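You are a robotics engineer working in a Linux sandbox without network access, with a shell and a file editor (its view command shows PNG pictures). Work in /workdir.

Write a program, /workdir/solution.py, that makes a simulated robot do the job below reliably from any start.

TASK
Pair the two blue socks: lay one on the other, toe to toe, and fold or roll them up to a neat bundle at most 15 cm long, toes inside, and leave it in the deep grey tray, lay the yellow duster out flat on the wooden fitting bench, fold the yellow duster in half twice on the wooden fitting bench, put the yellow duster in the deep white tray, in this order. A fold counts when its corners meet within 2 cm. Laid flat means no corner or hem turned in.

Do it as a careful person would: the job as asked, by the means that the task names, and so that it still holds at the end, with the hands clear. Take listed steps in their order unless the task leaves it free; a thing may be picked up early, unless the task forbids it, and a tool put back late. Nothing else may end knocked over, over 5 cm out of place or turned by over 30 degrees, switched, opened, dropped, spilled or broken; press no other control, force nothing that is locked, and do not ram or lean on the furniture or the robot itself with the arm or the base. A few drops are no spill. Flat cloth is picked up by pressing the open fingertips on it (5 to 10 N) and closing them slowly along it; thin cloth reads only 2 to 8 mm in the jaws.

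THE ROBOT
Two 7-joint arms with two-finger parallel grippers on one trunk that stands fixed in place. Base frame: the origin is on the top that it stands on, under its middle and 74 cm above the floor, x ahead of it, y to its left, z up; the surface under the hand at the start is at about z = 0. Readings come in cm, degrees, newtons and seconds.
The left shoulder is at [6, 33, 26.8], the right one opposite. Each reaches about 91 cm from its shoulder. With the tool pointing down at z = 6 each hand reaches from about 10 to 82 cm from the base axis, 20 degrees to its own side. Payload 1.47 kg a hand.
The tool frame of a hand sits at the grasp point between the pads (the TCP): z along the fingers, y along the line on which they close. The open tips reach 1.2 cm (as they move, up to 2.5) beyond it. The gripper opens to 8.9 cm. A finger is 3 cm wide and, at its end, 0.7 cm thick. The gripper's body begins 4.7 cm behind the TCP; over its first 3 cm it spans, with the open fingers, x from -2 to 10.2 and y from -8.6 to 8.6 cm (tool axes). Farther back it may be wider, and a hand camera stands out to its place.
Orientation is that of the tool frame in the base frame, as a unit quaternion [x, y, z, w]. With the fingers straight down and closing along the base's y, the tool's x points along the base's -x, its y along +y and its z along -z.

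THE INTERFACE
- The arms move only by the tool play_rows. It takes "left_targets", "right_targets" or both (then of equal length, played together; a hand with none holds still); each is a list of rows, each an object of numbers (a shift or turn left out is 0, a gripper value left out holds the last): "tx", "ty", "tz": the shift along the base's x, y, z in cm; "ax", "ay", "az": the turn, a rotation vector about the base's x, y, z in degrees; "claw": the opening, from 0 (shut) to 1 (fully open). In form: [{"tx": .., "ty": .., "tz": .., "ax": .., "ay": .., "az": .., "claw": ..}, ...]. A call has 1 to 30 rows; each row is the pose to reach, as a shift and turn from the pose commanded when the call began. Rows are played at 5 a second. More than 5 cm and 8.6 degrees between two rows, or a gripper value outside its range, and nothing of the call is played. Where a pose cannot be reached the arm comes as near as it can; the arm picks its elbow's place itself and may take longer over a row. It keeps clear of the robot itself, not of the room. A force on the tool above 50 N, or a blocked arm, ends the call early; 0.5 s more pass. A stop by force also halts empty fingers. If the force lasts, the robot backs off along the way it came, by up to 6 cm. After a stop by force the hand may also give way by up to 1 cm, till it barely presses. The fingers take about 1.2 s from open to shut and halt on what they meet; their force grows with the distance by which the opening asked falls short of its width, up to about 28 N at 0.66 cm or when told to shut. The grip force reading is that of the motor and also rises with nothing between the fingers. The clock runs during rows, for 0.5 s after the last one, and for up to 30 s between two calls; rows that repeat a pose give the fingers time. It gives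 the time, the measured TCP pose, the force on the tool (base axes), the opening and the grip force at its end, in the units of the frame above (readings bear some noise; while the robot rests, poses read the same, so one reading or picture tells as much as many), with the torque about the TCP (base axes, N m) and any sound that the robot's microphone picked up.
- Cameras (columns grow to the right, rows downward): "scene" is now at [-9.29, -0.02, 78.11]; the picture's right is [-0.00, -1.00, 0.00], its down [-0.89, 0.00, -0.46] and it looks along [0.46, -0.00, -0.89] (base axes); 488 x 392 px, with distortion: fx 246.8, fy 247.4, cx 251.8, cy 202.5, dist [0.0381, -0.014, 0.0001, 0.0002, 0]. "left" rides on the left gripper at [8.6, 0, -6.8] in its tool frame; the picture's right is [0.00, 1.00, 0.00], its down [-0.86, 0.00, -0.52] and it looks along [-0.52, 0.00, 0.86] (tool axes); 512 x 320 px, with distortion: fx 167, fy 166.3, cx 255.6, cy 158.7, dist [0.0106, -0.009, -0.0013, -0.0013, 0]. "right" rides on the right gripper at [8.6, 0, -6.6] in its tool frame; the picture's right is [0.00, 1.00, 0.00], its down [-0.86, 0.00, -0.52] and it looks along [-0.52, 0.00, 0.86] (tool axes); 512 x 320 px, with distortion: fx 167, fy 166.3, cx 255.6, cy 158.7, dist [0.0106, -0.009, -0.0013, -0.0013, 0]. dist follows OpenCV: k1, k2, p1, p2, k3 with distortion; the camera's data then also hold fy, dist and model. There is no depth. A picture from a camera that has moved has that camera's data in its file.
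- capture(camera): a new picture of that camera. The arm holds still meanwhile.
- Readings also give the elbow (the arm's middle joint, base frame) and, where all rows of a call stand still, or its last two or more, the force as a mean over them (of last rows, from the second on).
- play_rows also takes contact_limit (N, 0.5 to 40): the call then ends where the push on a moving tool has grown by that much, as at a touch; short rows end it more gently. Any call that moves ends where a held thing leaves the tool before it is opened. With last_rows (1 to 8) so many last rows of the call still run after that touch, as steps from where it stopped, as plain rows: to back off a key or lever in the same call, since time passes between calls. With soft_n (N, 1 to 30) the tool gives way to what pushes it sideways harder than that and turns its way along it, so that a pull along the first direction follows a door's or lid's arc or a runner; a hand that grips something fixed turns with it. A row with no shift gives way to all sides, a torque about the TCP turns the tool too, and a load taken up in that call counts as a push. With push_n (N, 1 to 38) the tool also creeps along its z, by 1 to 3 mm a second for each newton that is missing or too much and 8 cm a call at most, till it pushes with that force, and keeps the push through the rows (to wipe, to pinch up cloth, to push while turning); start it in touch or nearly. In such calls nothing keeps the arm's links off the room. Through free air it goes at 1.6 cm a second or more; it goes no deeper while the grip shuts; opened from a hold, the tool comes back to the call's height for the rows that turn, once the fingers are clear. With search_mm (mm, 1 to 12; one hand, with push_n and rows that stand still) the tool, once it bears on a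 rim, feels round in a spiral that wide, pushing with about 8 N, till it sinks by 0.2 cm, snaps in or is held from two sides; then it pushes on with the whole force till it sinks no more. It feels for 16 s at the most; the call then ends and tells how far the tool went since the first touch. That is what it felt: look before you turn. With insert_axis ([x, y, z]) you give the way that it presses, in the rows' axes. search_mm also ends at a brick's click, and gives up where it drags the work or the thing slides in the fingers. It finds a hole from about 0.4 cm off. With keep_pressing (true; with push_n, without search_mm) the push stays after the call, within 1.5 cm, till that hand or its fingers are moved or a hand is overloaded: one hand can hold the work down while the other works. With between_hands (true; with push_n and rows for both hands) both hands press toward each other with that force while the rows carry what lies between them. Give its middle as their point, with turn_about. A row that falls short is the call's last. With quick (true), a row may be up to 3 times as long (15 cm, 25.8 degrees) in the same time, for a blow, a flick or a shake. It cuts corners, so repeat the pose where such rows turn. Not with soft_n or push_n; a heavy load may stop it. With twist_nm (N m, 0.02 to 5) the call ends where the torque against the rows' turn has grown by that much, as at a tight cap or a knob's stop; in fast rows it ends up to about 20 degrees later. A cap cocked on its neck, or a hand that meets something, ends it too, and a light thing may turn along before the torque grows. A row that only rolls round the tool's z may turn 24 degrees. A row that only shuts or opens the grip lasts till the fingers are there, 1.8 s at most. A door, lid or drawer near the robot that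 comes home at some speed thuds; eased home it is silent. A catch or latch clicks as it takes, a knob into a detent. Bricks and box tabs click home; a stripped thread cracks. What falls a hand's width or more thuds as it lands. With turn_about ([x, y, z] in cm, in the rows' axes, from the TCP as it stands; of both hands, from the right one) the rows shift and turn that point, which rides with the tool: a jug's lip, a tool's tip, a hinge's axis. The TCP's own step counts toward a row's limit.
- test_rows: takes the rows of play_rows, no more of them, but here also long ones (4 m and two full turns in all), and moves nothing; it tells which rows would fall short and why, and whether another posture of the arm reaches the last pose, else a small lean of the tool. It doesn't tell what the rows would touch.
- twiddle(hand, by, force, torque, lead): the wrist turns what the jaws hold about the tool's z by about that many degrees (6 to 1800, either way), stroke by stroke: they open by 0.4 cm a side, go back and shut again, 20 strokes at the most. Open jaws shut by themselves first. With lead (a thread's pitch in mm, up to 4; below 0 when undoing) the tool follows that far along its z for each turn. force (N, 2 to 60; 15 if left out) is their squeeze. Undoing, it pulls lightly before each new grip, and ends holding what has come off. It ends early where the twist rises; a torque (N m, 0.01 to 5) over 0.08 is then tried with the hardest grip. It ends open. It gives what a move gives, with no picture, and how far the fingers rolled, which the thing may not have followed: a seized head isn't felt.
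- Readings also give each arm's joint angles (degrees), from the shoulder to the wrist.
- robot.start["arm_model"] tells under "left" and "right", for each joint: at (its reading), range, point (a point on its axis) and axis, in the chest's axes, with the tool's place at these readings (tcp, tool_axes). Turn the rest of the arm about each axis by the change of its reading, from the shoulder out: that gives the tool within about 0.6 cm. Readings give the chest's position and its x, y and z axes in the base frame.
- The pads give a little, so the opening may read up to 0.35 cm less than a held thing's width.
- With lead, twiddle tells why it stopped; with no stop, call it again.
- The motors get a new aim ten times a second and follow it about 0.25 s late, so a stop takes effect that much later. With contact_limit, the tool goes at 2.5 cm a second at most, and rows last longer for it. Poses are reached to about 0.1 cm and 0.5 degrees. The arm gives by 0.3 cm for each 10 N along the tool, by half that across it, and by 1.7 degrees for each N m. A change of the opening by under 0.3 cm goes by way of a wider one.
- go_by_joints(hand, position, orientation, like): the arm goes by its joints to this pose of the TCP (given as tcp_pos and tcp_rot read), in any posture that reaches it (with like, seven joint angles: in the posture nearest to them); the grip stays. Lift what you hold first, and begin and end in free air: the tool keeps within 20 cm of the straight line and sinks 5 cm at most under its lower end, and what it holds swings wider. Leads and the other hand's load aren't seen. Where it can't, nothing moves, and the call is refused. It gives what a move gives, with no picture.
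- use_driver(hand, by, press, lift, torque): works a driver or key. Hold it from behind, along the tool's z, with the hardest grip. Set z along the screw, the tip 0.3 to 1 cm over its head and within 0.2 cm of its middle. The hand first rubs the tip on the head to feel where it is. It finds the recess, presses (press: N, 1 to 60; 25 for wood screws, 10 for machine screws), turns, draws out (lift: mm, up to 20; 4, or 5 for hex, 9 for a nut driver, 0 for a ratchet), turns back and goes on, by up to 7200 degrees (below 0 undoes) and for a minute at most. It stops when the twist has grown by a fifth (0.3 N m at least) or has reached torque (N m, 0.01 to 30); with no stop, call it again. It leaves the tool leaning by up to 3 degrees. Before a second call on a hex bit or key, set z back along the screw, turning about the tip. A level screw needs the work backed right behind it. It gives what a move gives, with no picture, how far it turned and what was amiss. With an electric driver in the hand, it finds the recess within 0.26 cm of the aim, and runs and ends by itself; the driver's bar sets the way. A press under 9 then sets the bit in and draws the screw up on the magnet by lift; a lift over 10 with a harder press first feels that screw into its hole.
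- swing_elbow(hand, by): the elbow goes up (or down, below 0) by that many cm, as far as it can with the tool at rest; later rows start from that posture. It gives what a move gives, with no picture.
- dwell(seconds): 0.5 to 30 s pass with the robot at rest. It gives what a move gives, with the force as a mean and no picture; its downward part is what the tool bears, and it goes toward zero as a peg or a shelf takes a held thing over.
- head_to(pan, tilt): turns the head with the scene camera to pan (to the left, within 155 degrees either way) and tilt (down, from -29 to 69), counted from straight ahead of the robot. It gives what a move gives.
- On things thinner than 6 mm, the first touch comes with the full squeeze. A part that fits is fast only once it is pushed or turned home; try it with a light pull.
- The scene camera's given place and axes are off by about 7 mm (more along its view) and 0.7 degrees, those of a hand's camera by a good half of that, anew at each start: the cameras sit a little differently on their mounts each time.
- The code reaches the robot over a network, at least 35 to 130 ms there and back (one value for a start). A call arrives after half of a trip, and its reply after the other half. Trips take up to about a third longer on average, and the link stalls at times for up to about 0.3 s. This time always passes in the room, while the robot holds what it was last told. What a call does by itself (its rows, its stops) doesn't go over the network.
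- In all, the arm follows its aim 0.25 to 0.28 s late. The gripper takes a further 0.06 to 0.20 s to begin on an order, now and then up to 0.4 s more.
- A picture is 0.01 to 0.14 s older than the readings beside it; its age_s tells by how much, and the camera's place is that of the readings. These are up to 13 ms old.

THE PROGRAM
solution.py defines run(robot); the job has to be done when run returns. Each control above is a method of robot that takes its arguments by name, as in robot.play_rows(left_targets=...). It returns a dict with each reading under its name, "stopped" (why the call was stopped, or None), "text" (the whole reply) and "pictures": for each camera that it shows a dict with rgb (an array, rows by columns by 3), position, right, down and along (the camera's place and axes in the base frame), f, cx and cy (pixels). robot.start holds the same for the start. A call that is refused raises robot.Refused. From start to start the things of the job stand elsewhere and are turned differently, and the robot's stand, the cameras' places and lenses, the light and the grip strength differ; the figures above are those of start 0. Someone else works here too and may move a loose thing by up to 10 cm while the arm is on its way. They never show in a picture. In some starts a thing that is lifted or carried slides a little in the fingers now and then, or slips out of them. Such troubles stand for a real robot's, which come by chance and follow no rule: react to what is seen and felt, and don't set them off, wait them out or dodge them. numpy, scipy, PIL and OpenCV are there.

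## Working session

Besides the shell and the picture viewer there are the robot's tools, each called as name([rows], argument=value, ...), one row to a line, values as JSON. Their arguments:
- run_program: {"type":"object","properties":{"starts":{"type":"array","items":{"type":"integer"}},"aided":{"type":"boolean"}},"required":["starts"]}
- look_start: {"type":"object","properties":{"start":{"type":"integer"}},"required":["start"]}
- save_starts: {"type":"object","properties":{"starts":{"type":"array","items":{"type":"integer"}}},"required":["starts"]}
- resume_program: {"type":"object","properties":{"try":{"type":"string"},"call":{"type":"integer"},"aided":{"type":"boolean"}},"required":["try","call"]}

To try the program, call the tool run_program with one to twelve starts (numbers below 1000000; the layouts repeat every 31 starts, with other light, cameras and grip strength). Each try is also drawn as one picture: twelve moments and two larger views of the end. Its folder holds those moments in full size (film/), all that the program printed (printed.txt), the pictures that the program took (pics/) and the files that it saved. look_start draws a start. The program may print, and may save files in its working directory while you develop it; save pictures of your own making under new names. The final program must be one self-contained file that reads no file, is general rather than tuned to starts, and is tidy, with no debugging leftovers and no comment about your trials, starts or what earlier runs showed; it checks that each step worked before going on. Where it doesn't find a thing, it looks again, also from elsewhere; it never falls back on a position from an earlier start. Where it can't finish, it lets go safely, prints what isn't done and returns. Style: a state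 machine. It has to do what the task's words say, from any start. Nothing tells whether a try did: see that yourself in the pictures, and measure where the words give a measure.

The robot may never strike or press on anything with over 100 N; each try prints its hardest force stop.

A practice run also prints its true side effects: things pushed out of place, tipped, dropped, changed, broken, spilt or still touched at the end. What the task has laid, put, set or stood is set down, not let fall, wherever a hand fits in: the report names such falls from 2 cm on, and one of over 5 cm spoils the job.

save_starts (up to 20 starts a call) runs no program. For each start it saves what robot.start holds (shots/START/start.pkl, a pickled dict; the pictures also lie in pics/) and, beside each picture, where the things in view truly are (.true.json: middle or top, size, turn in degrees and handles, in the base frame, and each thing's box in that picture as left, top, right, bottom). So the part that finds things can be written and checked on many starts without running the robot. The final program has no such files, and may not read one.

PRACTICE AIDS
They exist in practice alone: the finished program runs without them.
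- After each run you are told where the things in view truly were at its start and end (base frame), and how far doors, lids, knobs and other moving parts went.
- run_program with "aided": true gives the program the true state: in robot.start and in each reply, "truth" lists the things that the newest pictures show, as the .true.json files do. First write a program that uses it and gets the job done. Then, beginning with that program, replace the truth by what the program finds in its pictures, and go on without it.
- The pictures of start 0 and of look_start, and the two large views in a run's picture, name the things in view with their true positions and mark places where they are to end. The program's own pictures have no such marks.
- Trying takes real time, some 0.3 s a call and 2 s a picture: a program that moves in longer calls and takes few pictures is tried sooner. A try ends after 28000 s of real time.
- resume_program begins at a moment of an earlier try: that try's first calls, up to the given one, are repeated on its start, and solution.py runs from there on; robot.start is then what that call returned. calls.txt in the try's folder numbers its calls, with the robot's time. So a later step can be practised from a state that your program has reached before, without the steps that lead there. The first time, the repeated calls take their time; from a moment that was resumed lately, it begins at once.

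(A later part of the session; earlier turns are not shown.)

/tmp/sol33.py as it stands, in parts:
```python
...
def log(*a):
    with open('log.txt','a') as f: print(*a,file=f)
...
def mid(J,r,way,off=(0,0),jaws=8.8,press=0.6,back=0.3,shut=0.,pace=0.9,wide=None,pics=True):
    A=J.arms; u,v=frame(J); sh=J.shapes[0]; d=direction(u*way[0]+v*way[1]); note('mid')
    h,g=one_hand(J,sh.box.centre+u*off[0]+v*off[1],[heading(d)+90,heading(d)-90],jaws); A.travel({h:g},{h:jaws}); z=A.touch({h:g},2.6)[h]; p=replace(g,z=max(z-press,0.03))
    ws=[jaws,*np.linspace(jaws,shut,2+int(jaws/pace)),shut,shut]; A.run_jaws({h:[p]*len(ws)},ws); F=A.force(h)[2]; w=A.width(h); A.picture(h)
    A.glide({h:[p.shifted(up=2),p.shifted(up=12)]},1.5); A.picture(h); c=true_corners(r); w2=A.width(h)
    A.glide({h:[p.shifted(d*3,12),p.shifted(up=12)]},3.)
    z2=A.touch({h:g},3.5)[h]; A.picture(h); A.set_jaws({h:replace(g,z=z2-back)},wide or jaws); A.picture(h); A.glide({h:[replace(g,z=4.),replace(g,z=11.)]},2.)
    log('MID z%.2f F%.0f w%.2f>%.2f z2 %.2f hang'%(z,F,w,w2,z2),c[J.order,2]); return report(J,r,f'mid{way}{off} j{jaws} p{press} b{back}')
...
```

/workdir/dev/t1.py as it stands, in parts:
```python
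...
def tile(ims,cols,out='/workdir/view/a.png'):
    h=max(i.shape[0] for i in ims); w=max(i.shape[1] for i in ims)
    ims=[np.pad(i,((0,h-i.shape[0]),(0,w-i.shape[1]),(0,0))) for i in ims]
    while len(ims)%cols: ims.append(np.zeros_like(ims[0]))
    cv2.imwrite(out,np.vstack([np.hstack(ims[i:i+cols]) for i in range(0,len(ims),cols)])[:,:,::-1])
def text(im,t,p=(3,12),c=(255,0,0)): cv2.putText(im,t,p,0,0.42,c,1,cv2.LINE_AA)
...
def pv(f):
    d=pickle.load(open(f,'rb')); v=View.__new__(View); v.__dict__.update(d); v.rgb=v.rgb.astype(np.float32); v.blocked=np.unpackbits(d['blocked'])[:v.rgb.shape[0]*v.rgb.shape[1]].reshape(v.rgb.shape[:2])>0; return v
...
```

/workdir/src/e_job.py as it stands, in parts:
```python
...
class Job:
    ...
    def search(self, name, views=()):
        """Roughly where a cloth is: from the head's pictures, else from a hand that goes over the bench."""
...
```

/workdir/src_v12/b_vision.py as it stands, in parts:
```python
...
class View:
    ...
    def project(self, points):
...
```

View /workdir/view/a.png

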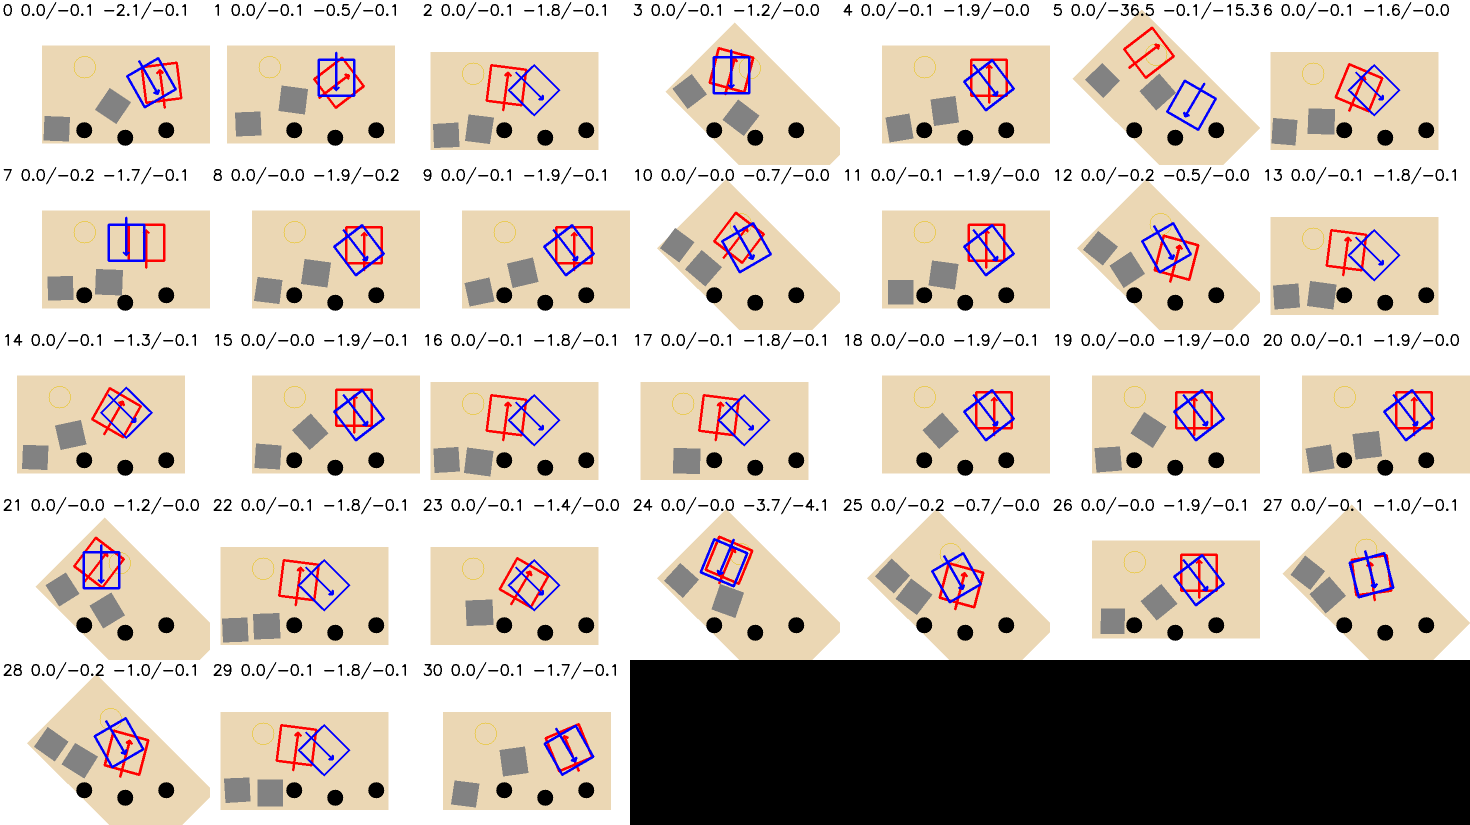

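```bash
cd /workdir; wc -c dev/e1[0-9].py dev/e2[0-9].py dev/lab.py dev/hooks.py dev/tail.py; cat dev/lab.py; cat dev/e24.py | cut -c1-260
```

```text
  509 dev/e10.py
 1921 dev/e11.py
  706 dev/e12.py
   47 dev/e13.py
 1708 dev/e14.py
  186 dev/e15.py
  976 dev/e16.py
 3404 dev/e17.py
 4415 dev/e18.py
 7630 dev/e19.py
 2547 dev/e20.py
   36 dev/e21.py
 4596 dev/e22.py
 2632 dev/e23.py
 3373 dev/e24.py
 3514 dev/e25.py
 1217 dev/e26.py
 2088 dev/lab.py
 2852 dev/hooks.py
 2531 dev/tail.py
46888 total
def look(J,tag='look'):
    note(tag); J.shapes=J.find('duster'); return J.shapes[0]
def frame(J):
    sh=J.shapes[0]; v,u=(unit(wrap(sh.box.angle,heading(f),90.)) for f in J.folds); J.folds=[v,u]; return u,v
def report(J,r,tag,fresh=True):
    if fresh: look(J)
    u,v=frame(J); c=true_corners(r)
    if not hasattr(J,'order'):
        i=c[:,2].argmin(); s=1 if c[(i+1)%4,2]<c[i-1,2] else -1; J.order=[(i+s*k)%4 for k in range(4)]
    c=c[J.order]; e=c[1:,:2]-c[0,:2]; f=lambda a:','.join('%.1f'%x for x in a); top=[t for t in r.truth if 'duster' in t['name']][0]['top_z']
    m=norm(c[:,None,:2]-c[:,:2]).max()
    log('R',tag,'m%.1f'%m,'u',f(e@u),'v',f(e@v),'z',f(c[:,2]),'top',top,'size',f(J.shapes[0].extent(u)),'area',round(J.shapes[0].area)); return m
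def one_hand(J,xy,turns,opening,leans=(np.zeros(2),),z=0.):
    opts=[]
    for h,t,l in product(HANDS,turns,leans):
        g=unwound(h,Pose(xy,z,t,l)); opts.append((min(J.room.margin(h,g,alone=True),1)+3*min(J.room.off_rims(g,opening),0.2)-norm(l)/100-abs(g.roll(h))/500-norm(J.arms.pose(h).xy-xy)/200-abs(J.arms.pose(h).turn-g.turn)/600,h,g))
    return best(opts)[1:]
def mid(J,r,way,off=(0,0),jaws=8.8,press=0.6,back=0.3,shut=0.,pace=0.9,wide=None,pics=True):
    A=J.arms; u,v=frame(J); sh=J.shapes[0]; d=direction(u*way[0]+v*way[1]); note('mid')
    h,g=one_hand(J,sh.box.centre+u*off[0]+v*off[1],[heading(d)+90,heading(d)-90],jaws); A.travel({h:g},{h:jaws}); z=A.touch({h:g},2.6)[h]; p=replace(g,z=max(z-press,0.03))
    ws=[jaws,*np.linspace(jaws,shut,2+int(jaws/pace)),shut,shut]; A.run_jaws({h:[p]*len(ws)},ws); F=A.force(h)[2]; w=A.width(h); A.picture(h)
    A.glide({h:[p.shifted(up=2),p.shifted(up=12)]},1.5); A.picture(h); c=true_corners(r); w2=A.width(h)
    A.glide({h:[p.shifted(d*3,12),p.shifted(up=12)]},3.)
    z2=A.touch({h:g},3.5)[h]; A.picture(h); A.set_jaws({h:replace(g,z=z2-back)},wide or jaws); A.picture(h); A.glide({h:[replace(g,z=4.),replace(g,z=11.)]},2.)
    log('MID z%.2f F%.0f w%.2f>%.2f z2 %.2f hang'%(z,F,w,w2,z2),c[J.order,2]); return report(J,r,f'mid{way}{off} j{jaws} p{press} b{back}')
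JOG=[]; CAP=330; PEEK[0]=False; LAY=0
_sc=Job.sight_corner; LASTSC=[]
def sight_corner(J,hand,turn,corner):
    s=_sc(J,hand,turn,corner); LASTSC.append((hand,J.arms.pose(hand),corner+s)); log('SIGHT',(corner+s).round(2).tolist(),s.round(1).tolist()); return s
Job.sight_corner=sight_corner
_lay=lay_path
def lay_path(place,inward,hanging,limp):
    if not limp or not LAY: return _lay(place,inward,hanging,limp)
    steps={1:((hanging+9,hanging+1.8),(hanging+3.3,hanging-2),(hanging-2,6.5),(2.5,5.0)),
           2:((hanging+5.5,hanging+1.8),(hanging+0.3,hanging+0.5),(hanging-4.5,hanging-0.5),(1.5,7.0))}[LAY]
    return [*(replace(place,xy=place.xy+inward*a,z=z) for a,z in steps),place]
def close(J,tag):
    note(tag); A=J.arms
    u,v=frame(J); c=J.shapes[0].tip(u,v); turns=np.arange(-180,180,15.); opts=[]
    for h in HANDS:
        P=unwound(h,Pose(c-unit(turns)*8.6,CLEAR,turns)); s=np.minimum(J.room.margin(h,P,alone=True),.5)-np.abs(turns-A.pose(h).turn)/300-norm(A.pose(h).xy-c)/100; opts.append((s.max(),h,P.at(s.argmax())))
    _,h,p=best(opts)
    A.travel({h:p}); A.picture(h)
def jog(J,r,kind,axis,step,T):
    """kind: side (both fingers' sides), back (shut jaws), vee"""
    A=J.arms; note('jog'); u,v=frame(J); sh=J.shapes[0]; tip=sh.tip(u,v); d,e=(u,v) if axis=='u' else (v,u)
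    out=max((sh.outline@d).max(),tip@d)
    if kind=='side': jaws=8.8; at=tip-e*7.0; at=at+d*(out-at@d+1.5+1.2); turns=[heading(d),heading(-d)]; way=-d*(at@d-1.5-T@d+1.0)
    elif kind=='back': jaws=0.1; at=tip-e*4.5; at=at+d*(out-at@d+0.8+2.0); turns=[heading(e),heading(-e)]; way=-d*(at@d-0.8-T@d+1.0)
    else:
        d=direction(u+v); jaws=8.8; far=u*(sh.outline@u).max()+v*(sh.outline@v).max(); at=far-d*(4.4-1.5-1.5); turns=[heading(d),heading(-d)]; way=T-d*(4.4-1.5+1.2)-at
    h,g=one_hand(J,at,turns,jaws); rim=J.room.off_rims(g,jaws); log('JOG',kind,axis,step,h,'way',round(float(norm(way)),1),'rim',round(float(rim),1))
    if rim<0.2: return
    A.travel({h:g},{h:jaws}); A.picture(h); A.glide({h:[replace(g,z=3.),replace(g,z=0.12)]},2.5)
    end=replace(g.shifted(way),z=0.12); A.glide({h:[end]},step); log('F',A.force(h)); A.picture(h)
    back=end.shifted(-direction(way)*1.5); A.glide({h:[back,back.shifted(-direction(way),3),back.shifted(-direction(way),CLEAR)]},2.5); A.picture(h)
    report(J,r,f'jog {kind} {axis} {step}',False)
def main(r):
    Q=eval(open('/workdir/dev/plan.txt').read())[START]; setvar(Q)
    def survey(J):
        R,b=known_room(); J.room=J.arms.room=R; J.places['duster']=b; J.arms.travel({})
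        if len(R.trays)<2: J.find_trays()
        J.find_tray=lambda n:R.trays[n]
        return J.inspect_duster
    if not Q.get('FULL'): Job.survey=survey
    Job.accept=lambda J,shape: shape.area<2.6*J.halving.half.size.prod()/2**len(J.folds)
    def force(J,nxt):
        try:
            if nxt==J.stow_duster and LAST[0]=='fold_in_quarter':
                report(J,r,'f2 '+('S' if 2*J.halving.half.size[1]>J.halving.half.size[0] else 'L'),False); T=LASTSC[-2][2]
                for a in JOG: jog(J,r,*a,T)
                if JOG: look(J)
            elif LAST[0]=='stow_duster' and len(J.folds)==2:
                report(J,r,f'stow lay{LAY}',False); close(J,'check3'); return None
        except Setback as e: log('SETBACK',e); J.put_down(); return None
        return None if r.t>CAP else nxt
    FORCE[0]=force; real_run(r)
```

```bash
cd /workdir; cat dev/e19.py | cut -c1-230; echo ------; cat dev/e22.py | cut -c1-200 | head -50; cat dev/hooks.py dev/tail.py | cut -c1-220
```

```text
def until_flat(J,r,limit):
    state=J.inspect_duster
    for _ in range(26):
        if state==J.fold_in_half: return True
        if r.t>limit: return False
        try: state=state()
        except Setback: J.put_down(); state=J.inspect_duster
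def look(J,tag):
    note(tag); J.shapes=J.find('duster'); return J.shapes[0]
def frame(J):
    sh=J.shapes[0]; v,u=(unit(wrap(sh.box.angle,heading(f),90.)) for f in J.folds); J.folds=[v,u]; return u,v
def now(J,r,h):
    live=r.live; J.arms.picture(h); c=true_corners(r)
    if not hasattr(J,'told'): J.told=1; log('LIVE',[t['own_corners'] for t in live or [] if 'duster' in t['name']] if isinstance(live,list) else live,c.tolist())
    return c
def layers(J,r,order):
    u,v=frame(J); c=true_corners(r)[order]; e=c[1:,:2]-c[0,:2]
    return dict(m=round(float(norm(c[:,None,:2]-c[:,:2]).max()),1),u=(e@u).round(1).tolist(),v=(e@v).round(1).tolist(),z=c[:,2].tolist(),size=J.shapes[0].extent(u).round(1).tolist(),area=round(J.shapes[0].area))
def finger(J,xy,turns,leans=(np.zeros(2),)):
    opts=[]
    for h,t,l in product(HANDS,turns,leans):
        g=unwound(h,Pose(xy,0.,t,l)); opts.append((min(J.room.margin(h,g,alone=True),1)+3*min(J.room.off_rims(g,0.4),0.2)-norm(l)/100-abs(Arm(h,g).roll)/500-norm(J.arms.pose(h).xy-xy)/200-abs(J.arms.pose(h).turn-g.turn)/600,h,g))
    sc,h,g=best(opts)
    if sc<-1.2: log('NOFINGER',sc); return None,None
    A=J.arms; p=A.pose(h)
    if norm(p.xy-xy)<9 and abs(p.turn-g.turn)<100 and A.opening[h]==0.4: A.glide({h:[replace(g,z=max(p.z,4.))]})
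    else: A.travel({h:g},{h:0.4})
    return h,g
def press(A,h,g,top,force=3.5):
    A.glide({h:[replace(g,z=top)]},3.); A.feel({h:replace(g,z=-0.3)},0.4,force)
    return round(Pose.of_tool(*A.measured(h),0.4).z,2),round(float(A.force(h)[2]),1)
def drag(J,r,tag,xy,by,u,v,order,top,force=3.5,z=None,extra=0.):
    note('drag'); A=J.arms; h,g=finger(J,xy,[heading(by)+90,heading(by)-90])
    if not h: return
    c0=true_corners(r)
    if z is None: t=press(A,h,g,top,force); p=A.pose(h).shifted(up=-extra)
    else: p=replace(g,z=z); A.glide({h:[replace(g,z=5.),p]},1.5); t=z
    A.glide({h:[p,p.shifted(by),p.shifted(by)]},0.3); F=A.force(h).round(1).tolist(); A.glide({h:[p.shifted(by,1.),p.shifted(by,5.)]},1.5); c1=now(J,r,h); B=np.array([u,v]).T
    log('DRAG',tag,force,'touch',t,'F',F,'by',(by@B).round(1).tolist(),'moved',((c1-c0)[order,:2]@B).round(1).tolist())
def probes(J,r,order,insets,floor=0.):
    A=J.arms; note('probe'); u,v=frame(J)
    for name,a,b in (('u',u,v),('v',v,u)):
        c=true_corners(r)[order,:2]; edge=a*(c@a).max()+b*((c@b).max()-2.0)
        h,g=finger(J,edge-a*0.6,[heading(a)+90,heading(a)-90],[a*l for l in (0,10,20)])
        if not h: continue
        A.picture(h); out=[]
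        for i in insets:
            p=replace(g,xy=edge-a*(i-0.9)); out.append((i,*press(A,h,p,2.8+floor))); A.glide({h:[replace(p,z=3.2+floor)]},1.5)
        c1=now(J,r,h)[order,:2]; log('PROBE',name,floor,norm(g.lean),((edge-c)@a).round(1).tolist(),out,((edge-c1)@a).round(1).tolist())
def nose(J,r,p,order):
    note('xfer'); A=J.arms; R=J.room; sh=J.shapes[0]; u,v=frame(J); d=-(u+v)/2**.5; tray=R.trays['white']
    corner=u*(sh.end(u)@u)+v*(sh.end(v)@v); size=sh.extent(u); diag=size.sum()/2**.5; hanging=diag-p['bite']
    def path(place,way):
        return [replace(place,xy=place.xy+way*ahead,z=place.z+up,lean=place.lean+(way*p['lean']-place.lean)*k) for ahead,up,k in
                ((hanging-p['back'],hanging+4.5,1),(hanging-p['back'],hanging-2,1),(0.35*hanging,0.5*hanging,0.6),(0,0,0))]
    opts=[]
    for h,side in product(HANDS,(0,180)):
        g=unwound(h,Pose(corner+d*p['bite'],0.,heading(d)+side)); pick=path_score(R,h,g,[g.shifted(up=20)])+10*min(R.off_rims(g,8.8)-.3,0)-abs(Arm(h,g).roll)/300
        for k,fwd,lean in product(range(4),(0,0.7),(0,10,20)):
            way=unit(tray.angle+45+90*k); place=unwound(h,Pose(tray.centre+way*(fwd+p['bite']-diag/2),0.6+lean/40,heading(way)+side,-way*lean))
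            m=R.margin(h,Pose.stacked([R.within_reach(h,q) for q in path(place,way)[:3]]+[place]),alone=True).min()
            opts.append((pick+3*min(m-.5,0)+5*min(R.off_rims(place,p['open'])-.3,0)-lean/30-fwd/3-abs(Arm(h,place).roll)/300,h,g,place,way))
    sc,h,g,place,way=best(opts); log('NOSE',p,round(float(sc),1),norm(place.lean),round(float(R.off_rims(place,p['open'])),1))
    if sc<-8: return False
    g=J.reach_for('duster',sh,{h:g},8.8)[h]; A.glide({h:[replace(g,z=2.6)]},3.); A.feel({h:replace(g,z=-0.3)},0.4,3.5)
    z=Pose.of_tool(*A.measured(h),8.8).z; log('NOSEZ',round(z,2)); g=replace(g,z=max(min(z-0.3,0.15),0.1))
    A.run_jaws({h:[g]*2},None); ws=[*np.linspace(8.8,1.5,14),0,0,0]; A.run_jaws({h:[g]*len(ws)},ws); A.check_hold([h]); log('HELD',A.width(h)); A.picture(h)
    A.glide({h:[g.shifted(d*0.6,2.0),replace(g.shifted(d*0.3*hanging,hanging+3),lean=d*p['lean'])]},1.5)
    P=path(place,way); A.travel({h:P[0]}); A.picture(h); A.glide({h:P[:2]},1.2); A.picture(h); A.glide({h:P[2:]},1.2); A.picture(h)
    ws=[*np.linspace(1.2,p['open'],8)]; A.run_jaws({h:[place]*len(ws)},ws); A.picture(h)
    back=-place.axes()[2]; A.glide({h:[place.shifted(back[:2]*4,4.),replace(place.shifted(back[:2]*4,10.),lean=np.zeros(2))]},2.)
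    J.places['duster']=tray; J.folds=[turned(f,heading(way)-heading(d)) for f in J.folds]
    look(J,'xlook'); log('TRAY1',layers(J,r,order))
    h,g=finger(J,place.xy+way*p['pat'],[heading(way),heading(way)+180],[-way*l for l in (0,10,20)])
    if h: log('PAT',press(A,h,g,5.5)); A.glide({h:[replace(g,z=8.)]},2.); look(J,'xlook'); log('TRAY2',layers(J,r,order))
    return True
def main(r):
    Q=eval(open('/workdir/dev/plan.txt').read())[START%31]; PEEK[0]=False
    J=Job(r); R,J.places['duster']=known_room(); J.room=J.arms.room=R; J.find_tray=lambda n:R.trays[n]
    for h in HANDS: J.arms.straighten(h)
    if not until_flat(J,r,200): return
    flat=true_corners(r); J.fold_in_half(); sh=look(J,'inspect_duster1'); c=true_corners(r)
    v=unit(wrap(sh.box.angle,heading(J.folds[0]),90.)); u=unit(wrap(sh.box.angle,heading(J.second),90.))
    base,tops=np.argsort(norm((c-flat)[:,:2])).reshape(2,2); L4,L1=base[np.argsort(c[base,:2]@u)]; L3,L2=tops[np.argsort(c[tops,:2]@u)]; order=[L1,L2,L3,L4]
    state=lambda c:np.round([(c[a]-c[b])[:2]@w for a,b in((L2,L1),(L3,L4)) for w in(u,v)],1).tolist()
    log('HALF',state(c))
    for rnd in range(2):
        for a,b,s in ((L2,L1,1),(L3,L4,-1)):
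            c=true_corners(r); err=(c[b]-c[a])[:2]+1.1*u+0.15*v
            if norm(err)>0.35: drag(J,r,f'half{s}',c[a,:2]-v*Q['inset']-s*u*(Q['inset']+0.5),err,u,v,[b,a],1.5,Q['force'])
    look(J,'inspect_duster1'); log('HALF',state(true_corners(r)))
    setvar({'HALVED':Q['fold']}); J.fold_in_quarter(); look(J,'inspect_duster2'); log('F2',layers(J,r,order))
    probes(J,r,order,(0.8,1.3,1.8,2.3)); sh=look(J,'inspect_duster2'); log('F2b',layers(J,r,order)); u,v=frame(J)
    c=true_corners(r); top=[t for t in r.truth if 'duster' in t['name']][0]['top_z']
    for kind in Q['quarter']:
        c=true_corners(r); eu=((c[L1]+c[L2]-c[L3]-c[L4])[:2]@u)/2; ev=((c[L1]+c[L2]-c[L3]-c[L4])[:2]@v)/2; big=lambda e:np.sign(e+1e-6)*max(abs(e),0.7)
        if kind=='tube': drag(J,r,kind,sh.end(-u)+u*3.0+v*2.5,u*big(eu),u,v,order,0,z=Q['tubez'])
        if kind=='u': drag(J,r,kind,c[L4,:2]-3*u-3*v,u*big(eu),u,v,order,3.,Q['force'])
        if kind=='v': drag(J,r,kind,c[L4,:2]-3*u-3*v,v*big(ev),u,v,order,3.,Q['force'])
    look(J,'inspect_duster2'); log('F2c',layers(J,r,order))
    if nose(J,r,Q['nose'],order): probes(J,r,order,(1.2,1.7,2.2),0.4); look(J,'xlook'); log('TRAY3',layers(J,r,order))
------
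CAP=335; SKEW=0.
def trail_path(place,inward,L,lead,lean,drag=0.):
    far=L-1.0+drag; end=place.z
    pts=[(far+0.5*lead-3.,L+2.5,1),(far+0.5*lead-3.,L+.7,1),(far-0.5*lead-3.,L-1.6,1),(0.,end,1)] if lead>4 else [(far+1.,L+2.5,1),(far+1.,L+.7,1),(far+1.-lead,L-1.6,1),(0.,end,1)]
    if lead>4: pts=[(far+lead-3.,L+2.5,1),(far+lead-3.,L+.7,1),(far-3.,L-1.6,1),(0.,end,1)]
    return [replace(place,xy=place.xy+inward*a,z=z,lean=inward*lean*k) for a,z,k in pts]
def layers(J,r,h,u,v,tag):
    J.arms.picture(h); c=true_corners(r)[J.order]; e=c[1:,:2]-c[0,:2]; f=lambda a:','.join('%.1f'%x for x in a); p=J.arms.pose(h)
    log('L',tag,'m%.1f'%norm(c[:,None,:2]-c[:,:2]).max(),'u',f(e@u),'v',f(e@v),'z',f(c[:,2]),'L1',f((c[0,:2]-p.xy)@np.array([u,v]).T),'h%.1f'%p.z,'w%.2f'%J.arms.width(h),'lean%.0f'%(p.lean@u))
def pick(J,xy,d,opening,L,leans=(0,45)):
    opts=[]
    for h,s in product(HANDS,(90,-90)):
        g=unwound(h,Pose(xy,0.,heading(d)+s)); R=J.room
        ms=[R.margin(h,q,alone=True) for q in (g,*[replace(g,xy=xy+d*a,z=z,lean=d*l) for l in leans for a,z in((L+2,L+2),(0,2))])]
        opts.append((np.minimum(ms,1).sum()+3*min(ms[0],1)+5*min(R.off_rims(g,opening),0.2)-abs(g.roll(h))/300,h,g))
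    return best(opts)
def let(J,h,inward,jaws):
    A=J.arms; A.open_from(h,inward,jaws); p=A.pose(h); back=-p.axes()[2]*4.
    A.glide({h:[p.shifted(back[:2],back[2]),replace(p.shifted(back[:2],9.),lean=np.zeros(2))]},2.)
def by_middle(J,r,jaws,aside,off,lays):
    A=J.arms; R=J.room; sh=J.shapes[0]; note('middle'); v=unit(wrap(sh.box.angle,heading(J.folds[0]),90.)); L=(sh.extent(left_of(v))[0]-jaws)/2+off+1.0
    opts=[]
    for u in(left_of(v),-left_of(v)):
        xy=sh.box.centre+v*aside+u*off; sc,h,g=pick(J,xy-u*2,u,jaws,L); opts.append((sc+min(R.free(sh.box.centre+u*18),4)/2,h,replace(g,xy=xy),u))
    _,h,g,u=best(opts); c=true_corners(r); lo,hi=[sorted([i for i in range(4) if ((c[i,:2]-sh.box.centre)@u>0)==k],key=lambda i:c[i,2]) for k in(0,1)]
    J.order=[lo[1],lo[0],hi[0],hi[1]]; o=c[J.order,:2]; B=np.array([u,v]).T
    g=J.reach_for('duster',sh,{h:g},jaws)[h]; q=(o-g.xy)@B; q[:2,0]*=-1
    log('L before len',q[:,0].round(1),'u',(q[1:,0]-q[0,0]).round(1),'v',(q[1:,1]-q[0,1]).round(1),'size',sh.extent(u).round(1),'L%.1f'%L)
    A.pinch({h:g},2.0,0.6); layers(J,r,h,u,v,'pinched'); A.glide({h:[replace(g,z=3.),replace(g,z=L+3.5)]},1.5); layers(J,r,h,u,v,'hang')
    for k,(lead,lean,end,step) in enumerate(lays):
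        path=trail_path(replace(g,xy=g.xy-u*2,z=end),u,L,lead,lean); A.glide({h:path[:1]},2.5); A.glide({h:path[1:]},step); layers(J,r,h,u,v,f'lay{lead},{lean},{end},{step}')
    let(J,h,u,5.); J.folds=[v,u]; J.places['duster']=Box(g.xy+u*2,heading(u),V(17,17)); return report(J,r,f'FB j{jaws} a{aside} o{off}')
def trial(J,r,kind,bite,lead=4,lean=0,end=2.0):
    A=J.arms; u,v=frame(J); sh=J.shapes[0]; note('test'+kind)
    d,aside={'A':(u,0*v),'B':(v,0*u),'C':(direction(u+v),0*u),'D':(-direction(u+v),0*u),'E':(-u,3*v),'F':(-v,3*u)}[kind]
    out=1.0 if kind in'ABC' else .4; flap=Flap(bite=bite+out,top=3.6,press=.4,thickness=1.4,sink=.2); edge=sh.end(-d)+aside-d*out; L=sh.extent(d)[0]-bite+1.
    sc,h,g=pick(J,edge+d*(flap.bite-OVERHANG)/2,d,flap.opening,L,(0,lean))
    if J.room.off_rims(g,flap.opening)<0: log('L norim'); return 0
    A.travel({h:g},{h:flap.opening}); A.scoop({h:g},d,flap); p=replace(A.pose(h),lean=np.zeros(2)); layers(J,r,h,u,v,'held'+kind)
    A.glide({h:[p.shifted(d*.3,2),replace(p.shifted(d*(L-3)*.7),z=L+3.5)]},1.5); layers(J,r,h,u,v,'hang')
    path=trail_path(replace(p,z=end),d,L,lead,lean); A.glide({h:path[:1]},2.5); A.glide({h:path[1:]},1.2); layers(J,r,h,u,v,'laid')
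    let(J,h,d,flap.opening); return report(J,r,f'T{kind} b{bite} lead{lead} lean{lean}')
PEEK[0]=False
def main(r):
    Q=eval(open('/workdir/dev/plan.txt').read())[START]; log('VAR',Q)
    def survey(J):
        R,b=known_room(); J.room=J.arms.room=R; J.places['duster']=b; J.arms.travel({})
        if len(R.trays)<2: J.find_trays()
        J.find_tray=lambda n:R.trays[n]
        return J.inspect_duster

import traceback, json
LAST=['']; FORCE=[None]; PEEK=[True]
STAGE={'stack_socks':1,'fold_toes':2,'fold_heels':3,'stow_socks':4,'fold_in_half':1,'fold_in_quarter':2,'stow_duster':3}
def hook(name):
    f=getattr(Job,name)
    def g(J):
        if name.startswith('inspect'): note(f'{name}{STAGE.get(LAST[0],0) if (name[8:]=="socks")==("sock" in LAST[0] or LAST[0] in("fold_toes","fold_heels")) else 0}')
        else: note(name); LAST[0]=name
        t=time.process_time()
        try: nxt=f(J)
        except Exception as e:
            log('SETBACK',e)
            if not isinstance(e,Setback): log(traceback.format_exc())
            raise
        log('CPU %.1f'%(time.process_time()-t))
        if name=='survey' and 'truth' in J.arms.robot.start:
            R=known_room()[0]; log('ROOM',J.room.wall_offsets-R.wall_offsets,[(k,round(float(norm(t.centre-R.trays[k].centre)),1)) for k,t in J.room.trays.items() if k in R.trays])
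        if name=='inspect_duster' and J.spread and nxt==J.spread_duster: log('SPREAD',J.spread.centre,heading(J.spread.ahead),J.spread.height)
        if name.startswith('inspect') and FORCE[0]: nxt=FORCE[0](J,nxt)
        return nxt
    g.__name__=name; setattr(Job,name,g)
for _n in [*ATTEMPTS,'inspect_socks','inspect_duster']: hook(_n)
_find=Job.find
def find(J,name):
    S=_find(J,name)
    if name=='duster' and J.folds: log('AX',(S[0].box.centre.round(1).tolist(),round(float(S[0].box.angle),1),round(float(heading(J.folds[-1])),1),round(float(heading(J.folds[0])),1),*J.halving.half.size.round(1).tolist(
    log('SEEN',[(round(s.area),s.box.size.round(1).tolist(),round(float(norm(s.outline[::3,None]-s.outline[::3]).max()),1)) for s in S]); return S
Job.find=find
_ft=Job.find_tray
def find_tray(J,name):
    old=NOTE[0]; NOTE[0]='tray'
    try: t=_ft(J,name)
    finally: NOTE[0]=old
    log('TRAY',name,t.centre.round(1),t.angle); return t
Job.find_tray=find_tray
_scoop,_open=Arms.scoop,Arms.open_from
def peek(): return PEEK[0] and any(k in NOTE[0] for k in('stow_duster','quarter','test'))
def scoop(A,grips,*a):
    _scoop(A,grips,*a); log('HELD',*[A.width(h) for h in grips])
    if peek(): A.picture(next(iter(grips)))
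def open_from(A,hand,*a):
    if peek(): A.picture(hand)
    _open(A,hand,*a)
    if peek(): A.picture(hand)
Arms.scoop,Arms.open_from=scoop,open_from
def setvar(v):
    log('VAR',v)
    for k,x in v.items():
        if isinstance(x,dict) and not isinstance(globals().get(k),dict): globals()[k].__dict__.update(x)
        else: globals()[k]=x
def known_room():
    o=json.load(open('/workdir/dev/rooms.json'))[str(START%31)]; B=lambda b:Box(V(*b[0]),b[1],V(*b[2]))
    R=Room(B(o['bench'])); R.trays={k:B(t) for k,t in o['trays'].items()}; return R,Box(V(*o['duster']),0.,V(24,24))
def true_corners(r): return V(*[t for t in r.truth if 'duster' in t['name']][0]['own_corners'])


# ---- development aids ----
import os, time
np.set_printoptions(precision=2, suppress=True, linewidth=200)
START = int(os.getcwd().split('start')[-1].split('_')[0])
def log(*a):
    with open('log.txt','a') as f: print(*a,file=f)
class Spy:
    def __init__(s, robot):
        s.r=robot; s.start=robot.start; s.Refused=robot.Refused; s.n=0; s.truth=robot.start.get('truth'); s.t=0
    def __getattr__(s,name):
        def call(**k):
            t=time.time(); r=getattr(s.r,name)(**k); s.n+=1; s.t=r.get('time_s',s.t)
            hs=[h for h in HANDS if h+'_targets' in k or k.get('hand')==h]
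            n=max([len(k.get(h+'_targets',[])) for h in HANDS])
            log(f"[{s.n}] {name} {n or ''} r{time.time()-t:.0f} t{r.get('time_s','')} {(r.get('stopped') or '')[:90]} {' '.join(r.get('pictures',{}))}", *[f"{h[0]} {r.get(h+'_tcp_pos')} F{r.get(h+'_ft_force')} w{r.get(h+
            if name=='go_by_joints': log('     like',np.round(k['like']).astype(int).tolist())
            s.live=r.get('truth')
            if name=='capture' and isinstance(r.get('truth'),list):
                s.truth=r['truth']
                for t in r['truth']:
                    if 'own_corners' in t and t['name'][:4] in WATCH: log('     T',t['name'][:4],t['own_corners'],'top',t['top_z'],'open',t['lies_open'])
            return r
        return call
WATCH=['blue','yell']
_pic=Arms.picture
def _picture(self,camera):
    v=_pic(self,camera); v.tag=f'{self.robot.n:03d}'
    import pickle; os.makedirs('views',exist_ok=True)
    pickle.dump(dict(v.__dict__,rgb=np.clip(v.rgb+0.5,0,255).astype(np.uint8),blocked=np.packbits(v.blocked)),open(f'views/{v.tag}_{camera}_{NOTE[0]}.pkl','wb')); return v
Arms.picture=_picture
NOTE=['']
def note(t): NOTE[0]=t; log('==',t)
real_run=globals().get('run')
def run(robot):
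    import traceback
    r=Spy(robot); log('start',START,time.ctime())
    try: main(r)
    except Exception as e: log(traceback.format_exc()); print('EXC',repr(e)[:100])
    log('end',time.ctime())
def V(*a): return np.array(a,float)

def true_room(T):
    b=[t for t in T if 'bench' in t['name']][0]; R=Room(Box(V(*b['top'][:2]),b['yaw'],V(134,78)))
    for t in T:
        if 'tray' in t['name']: R.trays[t['name'].split()[1]]=Box(V(*t.get('centre',t.get('top'))[:2]),t['yaw'],V(21,20))
    return R
```

```bash
cd /workdir; cat > dev/v_c2.py <<'E'
exec(open('/workdir/dev/t1.py').read())
import re,os
run,pat=sys.argv[1:3]; ims=[]
for d in sorted(glob.glob(f'/workdir/runs/{run}_start*')):
    F=sorted(glob.glob(d+'/views/'+pat))
    if not F: continue
    v=pv(F[0]); L=open(d+'/log.txt').read(); m=re.search(r'\[%d\] capture.*?T yell (\[\[.*?\]\])'%int(v.tag),L,re.S); c=np.array(json.loads(m[1])); p=v.project(c); mid=p.mean(0); Z=4; W=76
    M=np.array([[Z,0,W*Z/2-Z*mid[0]],[0,Z,W*Z/2-Z*mid[1]]]); im=cv2.warpAffine(v.rgb,M,(W*Z,)*2,flags=cv2.INTER_CUBIC); im=np.clip((im-60)*1.7,0,255).astype(np.uint8)
    for k,i in enumerate(np.argsort(c[:,2])): cv2.circle(im,tuple(np.round(M@np.r_[p[i],1]).astype(int).tolist()),2,[(0,0,255),(0,160,0),(255,0,255),(255,0,0)][k],-1)
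    text(im,d[-3:]+' h%.0f'%v.position[2]); ims.append(im)
tile(ims,4)
E
python dev/v_c2.py 040 '*stow_duster*'
```

```text
(no output)
```

View /workdir/view/a.png

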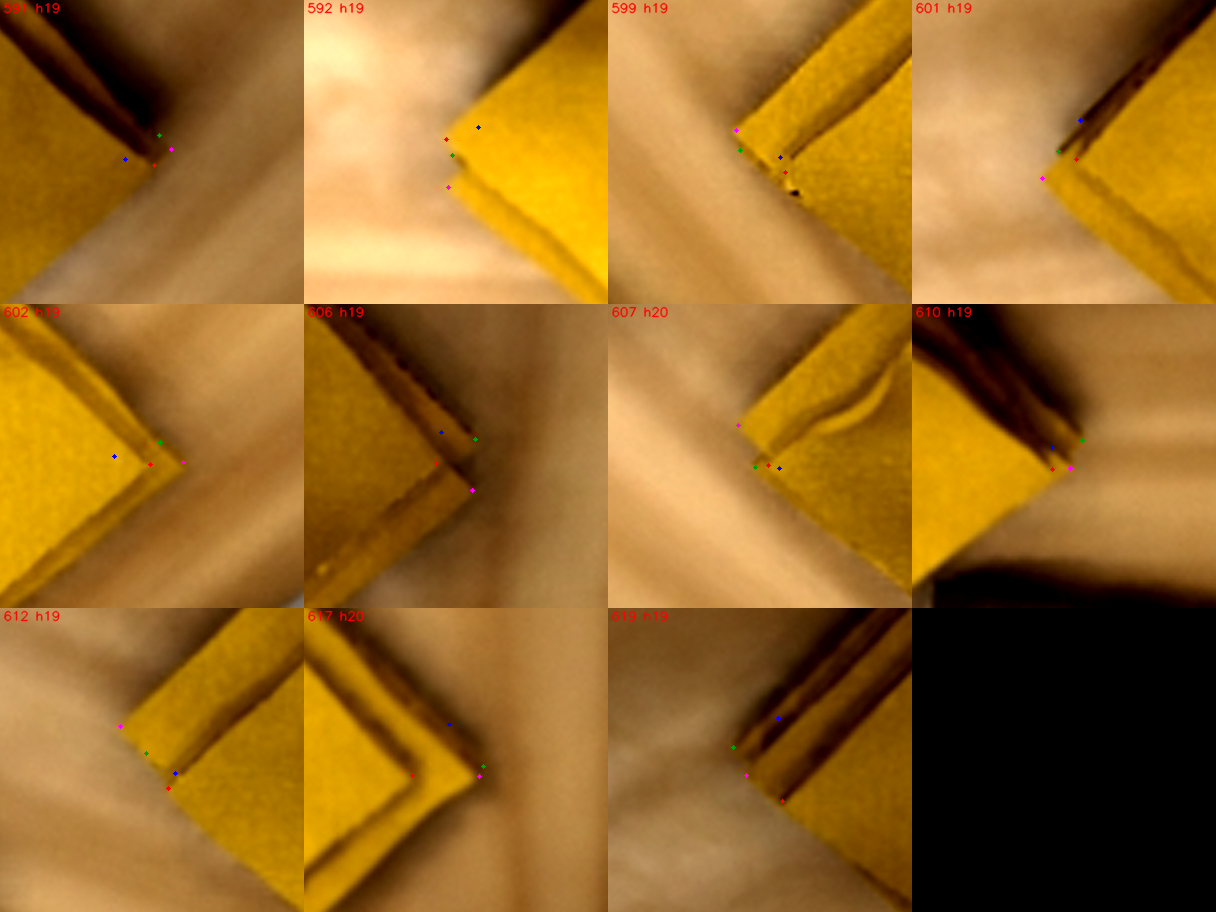

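```bash
cd /workdir; grep -hE "^DRAG (u|v|tube)" runs/0*_start*/log.txt | cut -c1-200 | head -30; echo; grep -lE "IRON|iron" runs/0*_start*/log.txt | cut -d/ -f2 | cut -c1-3 | uniq -c; grep -hE "^R " runs/0*_start*/log.txt | grep -iE "iron|stroke|pat" | cut -c1-150 | head -40; grep -l -i iron dev/e*.py
```

```text
DRAG tube 3.5 touch 1.7 F [0.3, 0.4, 2.0] by [2.0, -0.0] moved [[2.0, -0.6], [1.9, -0.7], [2.0, -0.6], [1.9, -0.4]]
DRAG u 3.5 touch (1.56, 3.3) F [0.2, 2.0, 3.4] by [2.0, -0.0] moved [[2.0, -0.1], [2.0, -0.2], [2.0, -0.2], [2.5, -0.0]]
DRAG v 3.5 touch (1.67, 2.6) F [-1.6, -0.1, 2.2] by [0.0, -0.7] moved [[0.0, -0.8], [0.2, -0.7], [0.0, -0.8], [0.4, -0.8]]
DRAG v 6.0 touch (1.45, 4.7) F [2.2, -1.0, 4.6] by [0.0, 0.7] moved [[-0.0, 0.7], [-0.1, 0.8], [-0.1, 0.8], [-0.1, 0.8]]
DRAG tube 3.5 touch 2.2 F [-0.4, 0.0, 1.0] by [-0.7, -0.0] moved [[0.0, 0.0], [0.0, 0.0], [-0.3, 0.1], [-0.6, 0.1]]
DRAG u 6.0 touch (1.43, 4.5) F [0.0, 2.3, 4.0] by [-0.7, -0.0] moved [[-0.7, 0.1], [-0.6, 0.0], [-0.6, 0.0], [-0.7, 0.1]]
DRAG v 2.0 touch (1.67, 2.8) F [-1.0, -0.6, 1.6] by [-0.0, -0.7] moved [[-0.0, -0.6], [0.1, -0.6], [-0.0, -0.6], [0.1, -0.6]]
DRAG tube 3.5 touch 1.7 F [-0.4, 0.0, 0.6] by [0.7, 0.0] moved [[0.5, -0.2], [0.4, -0.2], [0.4, -0.2], [0.4, -0.2]]
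DRAG u 2.0 touch (1.61, 2.8) F [-0.1, 0.7, 1.7] by [0.7, 0.0] moved [[0.6, -0.0], [0.6, -0.0], [0.7, 0.0], [0.6, -0.0]]
DRAG u 6.0 touch (1.49, 3.2) F [-0.9, 1.2, 3.2] by [-0.7, 0.0] moved [[-0.7, 0.1], [-0.7, 0.1], [-0.7, 0.1], [-0.5, 0.3]]
DRAG v 6.0 touch (1.47, 3.7) F [1.7, 0.7, 4.0] by [-0.0, 0.7] moved [[-0.0, 0.9], [-0.1, 0.8], [-0.0, 0.9], [-0.0, 0.9]]
DRAG tube 3.5 touch 1.7 F [0.3, 1.3, 2.7] by [-0.8, 0.0] moved [[-0.5, -0.0], [-0.5, 0.1], [-0.6, -0.0], [-0.8, -0.1]]
DRAG tube 3.5 touch 2.2 F [-0.5, 0.3, -0.1] by [-0.7, -0.0] moved [[0.0, 0.0], [0.0, 0.0], [0.0, 0.0], [-0.2, 0.1]]
DRAG u 2.0 touch (1.72, 2.4) F [-0.3, 1.7, 1.6] by [-0.7, -0.0] moved [[-0.6, 0.0], [-0.6, 0.0], [-0.6, 0.1], [-0.6, 0.1]]
DRAG v 2.0 touch (1.69, 2.5) F [1.0, 0.3, 1.3] by [-0.0, -0.7] moved [[0.0, -0.5], [0.1, -0.6], [0.1, -0.6], [-0.0, -0.7]]
DRAG tube 3.5 touch 1.7 F [1.0, 0.2, 1.3] by [-1.5, -0.0] moved [[-1.2, 0.2], [-1.1, 0.2], [-1.5, 0.4], [-1.7, 0.3]]
DRAG u 3.5 touch (1.56, 2.6) F [0.3, -0.9, 1.9] by [-1.0, -0.0] moved [[-1.1, 0.1], [-1.2, 0.2], [-1.2, 0.2], [-1.1, 0.2]]
DRAG v 3.5 touch (1.56, 3.0) F [0.9, 0.5, 2.4] by [0.0, 1.4] moved [[-0.1, 1.6], [-0.1, 1.6], [-0.0, 1.7], [-0.2, 1.7]]
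DRAG v 6.0 touch (1.52, 2.5) F [-1.8, -1.1, 3.2] by [-0.0, 1.0] moved [[-0.0, 1.0], [-0.0, 1.0], [0.0, 0.9], [0.1, 1.0]]
DRAG tube 3.5 touch 2.2 F [0.0, 1.0, 0.1] by [-1.0, 0.0] moved [[0.0, 0.0], [0.0, 0.0], [-0.5, 0.2], [-0.6, 0.1]]
DRAG u 6.0 touch (1.57, 2.9) F [-0.3, 2.1, 2.7] by [-0.7, 0.0] moved [[-0.6, 0.1], [-0.6, 0.1], [-0.7, 0.2], [-0.6, 0.1]]
DRAG v 2.0 touch (1.66, 2.9) F [0.1, 0.3, 2.3] by [0.0, 1.1] moved [[0.1, 1.1], [0.1, 1.1], [-0.0, 1.2], [0.1, 1.2]]
DRAG tube 3.5 touch 1.7 F [0.9, 1.1, 1.5] by [-0.7, -0.0] moved [[-0.6, 0.1], [-0.6, 0.1], [-0.6, 0.1], [-0.6, 0.0]]
DRAG u 2.0 touch (1.65, 2.0) F [0.2, 1.7, 1.6] by [-0.7, -0.0] moved [[-0.7, 0.2], [-0.8, 0.3], [-0.7, 0.2], [-0.7, 0.2]]
DRAG u 3.5 touch (1.52, 2.2) F [0.2, -1.0, 3.0] by [0.7, 0.0] moved [[0.7, 0.0], [0.7, -0.1], [0.6, -0.1], [0.7, 0.0]]
DRAG v 3.5 touch (1.52, 3.1) F [1.5, 0.0, 2.7] by [0.0, 0.8] moved [[-0.1, 0.8], [-0.1, 0.8], [-0.1, 0.9], [-0.2, 0.9]]
DRAG tube 3.5 touch 2.2 F [-0.2, 0.3, -0.6] by [0.7, 0.0] moved [[0.0, 0.0], [0.0, 0.0], [0.0, 0.0], [0.0, 0.0]]
DRAG u 6.0 touch (2.01, 3.5) F [1.0, -1.2, 3.1] by [1.4, -0.0] moved [[1.2, -0.0], [1.2, -0.0], [1.1, 0.0], [4.1, -0.6]]
DRAG v 6.0 touch (2.28, 3.2) F [-0.9, 0.2, 3.8] by [-0.0, 0.7] moved [[0.3, 0.1], [0.3, 0.0], [0.4, -0.1], [1.0, -0.2]]
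DRAG tube 3.5 touch 1.7 F [-0.2, -0.1, -0.6] by [-0.7, 0.0] moved [[0.0, 0.0], [0.0, 0.0], [0.0, 0.0], [-0.1, 0.1]]

      9 033
R iron(1, 0)(-2, 3) l0.25 m2.4 u 1.1,0.8,-1.3 v -0.3,0.2,0.3 z 0.3,1.0,2.2,2.4 top 3.3 size 15.5,15.5 area 228
R iron(1, 0)(-2, 3) l0.6 m1.7 u 1.2,-0.2,-0.6 v -0.1,0.7,0.2 z 0.3,0.9,1.5,2.5 top 3.4 size 16.0,14.7 area 222
R iron(1, 1)(-1, -1) l0.25 m1.8 u 1.3,0.5,-0.1 v -1.1,0.5,-0.5 z 0.3,0.8,1.2,2.0 top 4.0 size 15.2,15.8 area 226
R iron(1, 0)(-2, 3) l0.25 m1.5 u 0.9,0.3,-0.6 v -0.4,0.4,-0.4 z 0.3,1.2,1.5,2.3 top 4.2 size 15.9,14.6 area 222
R iron(1, 0)(-2, 3) l0.25 m2.5 u 1.1,0.1,-1.4 v -0.3,0.1,0.1 z 0.3,0.9,1.5,2.5 top 3.7 size 15.3,15.1 area 222
dev/e20.py
```

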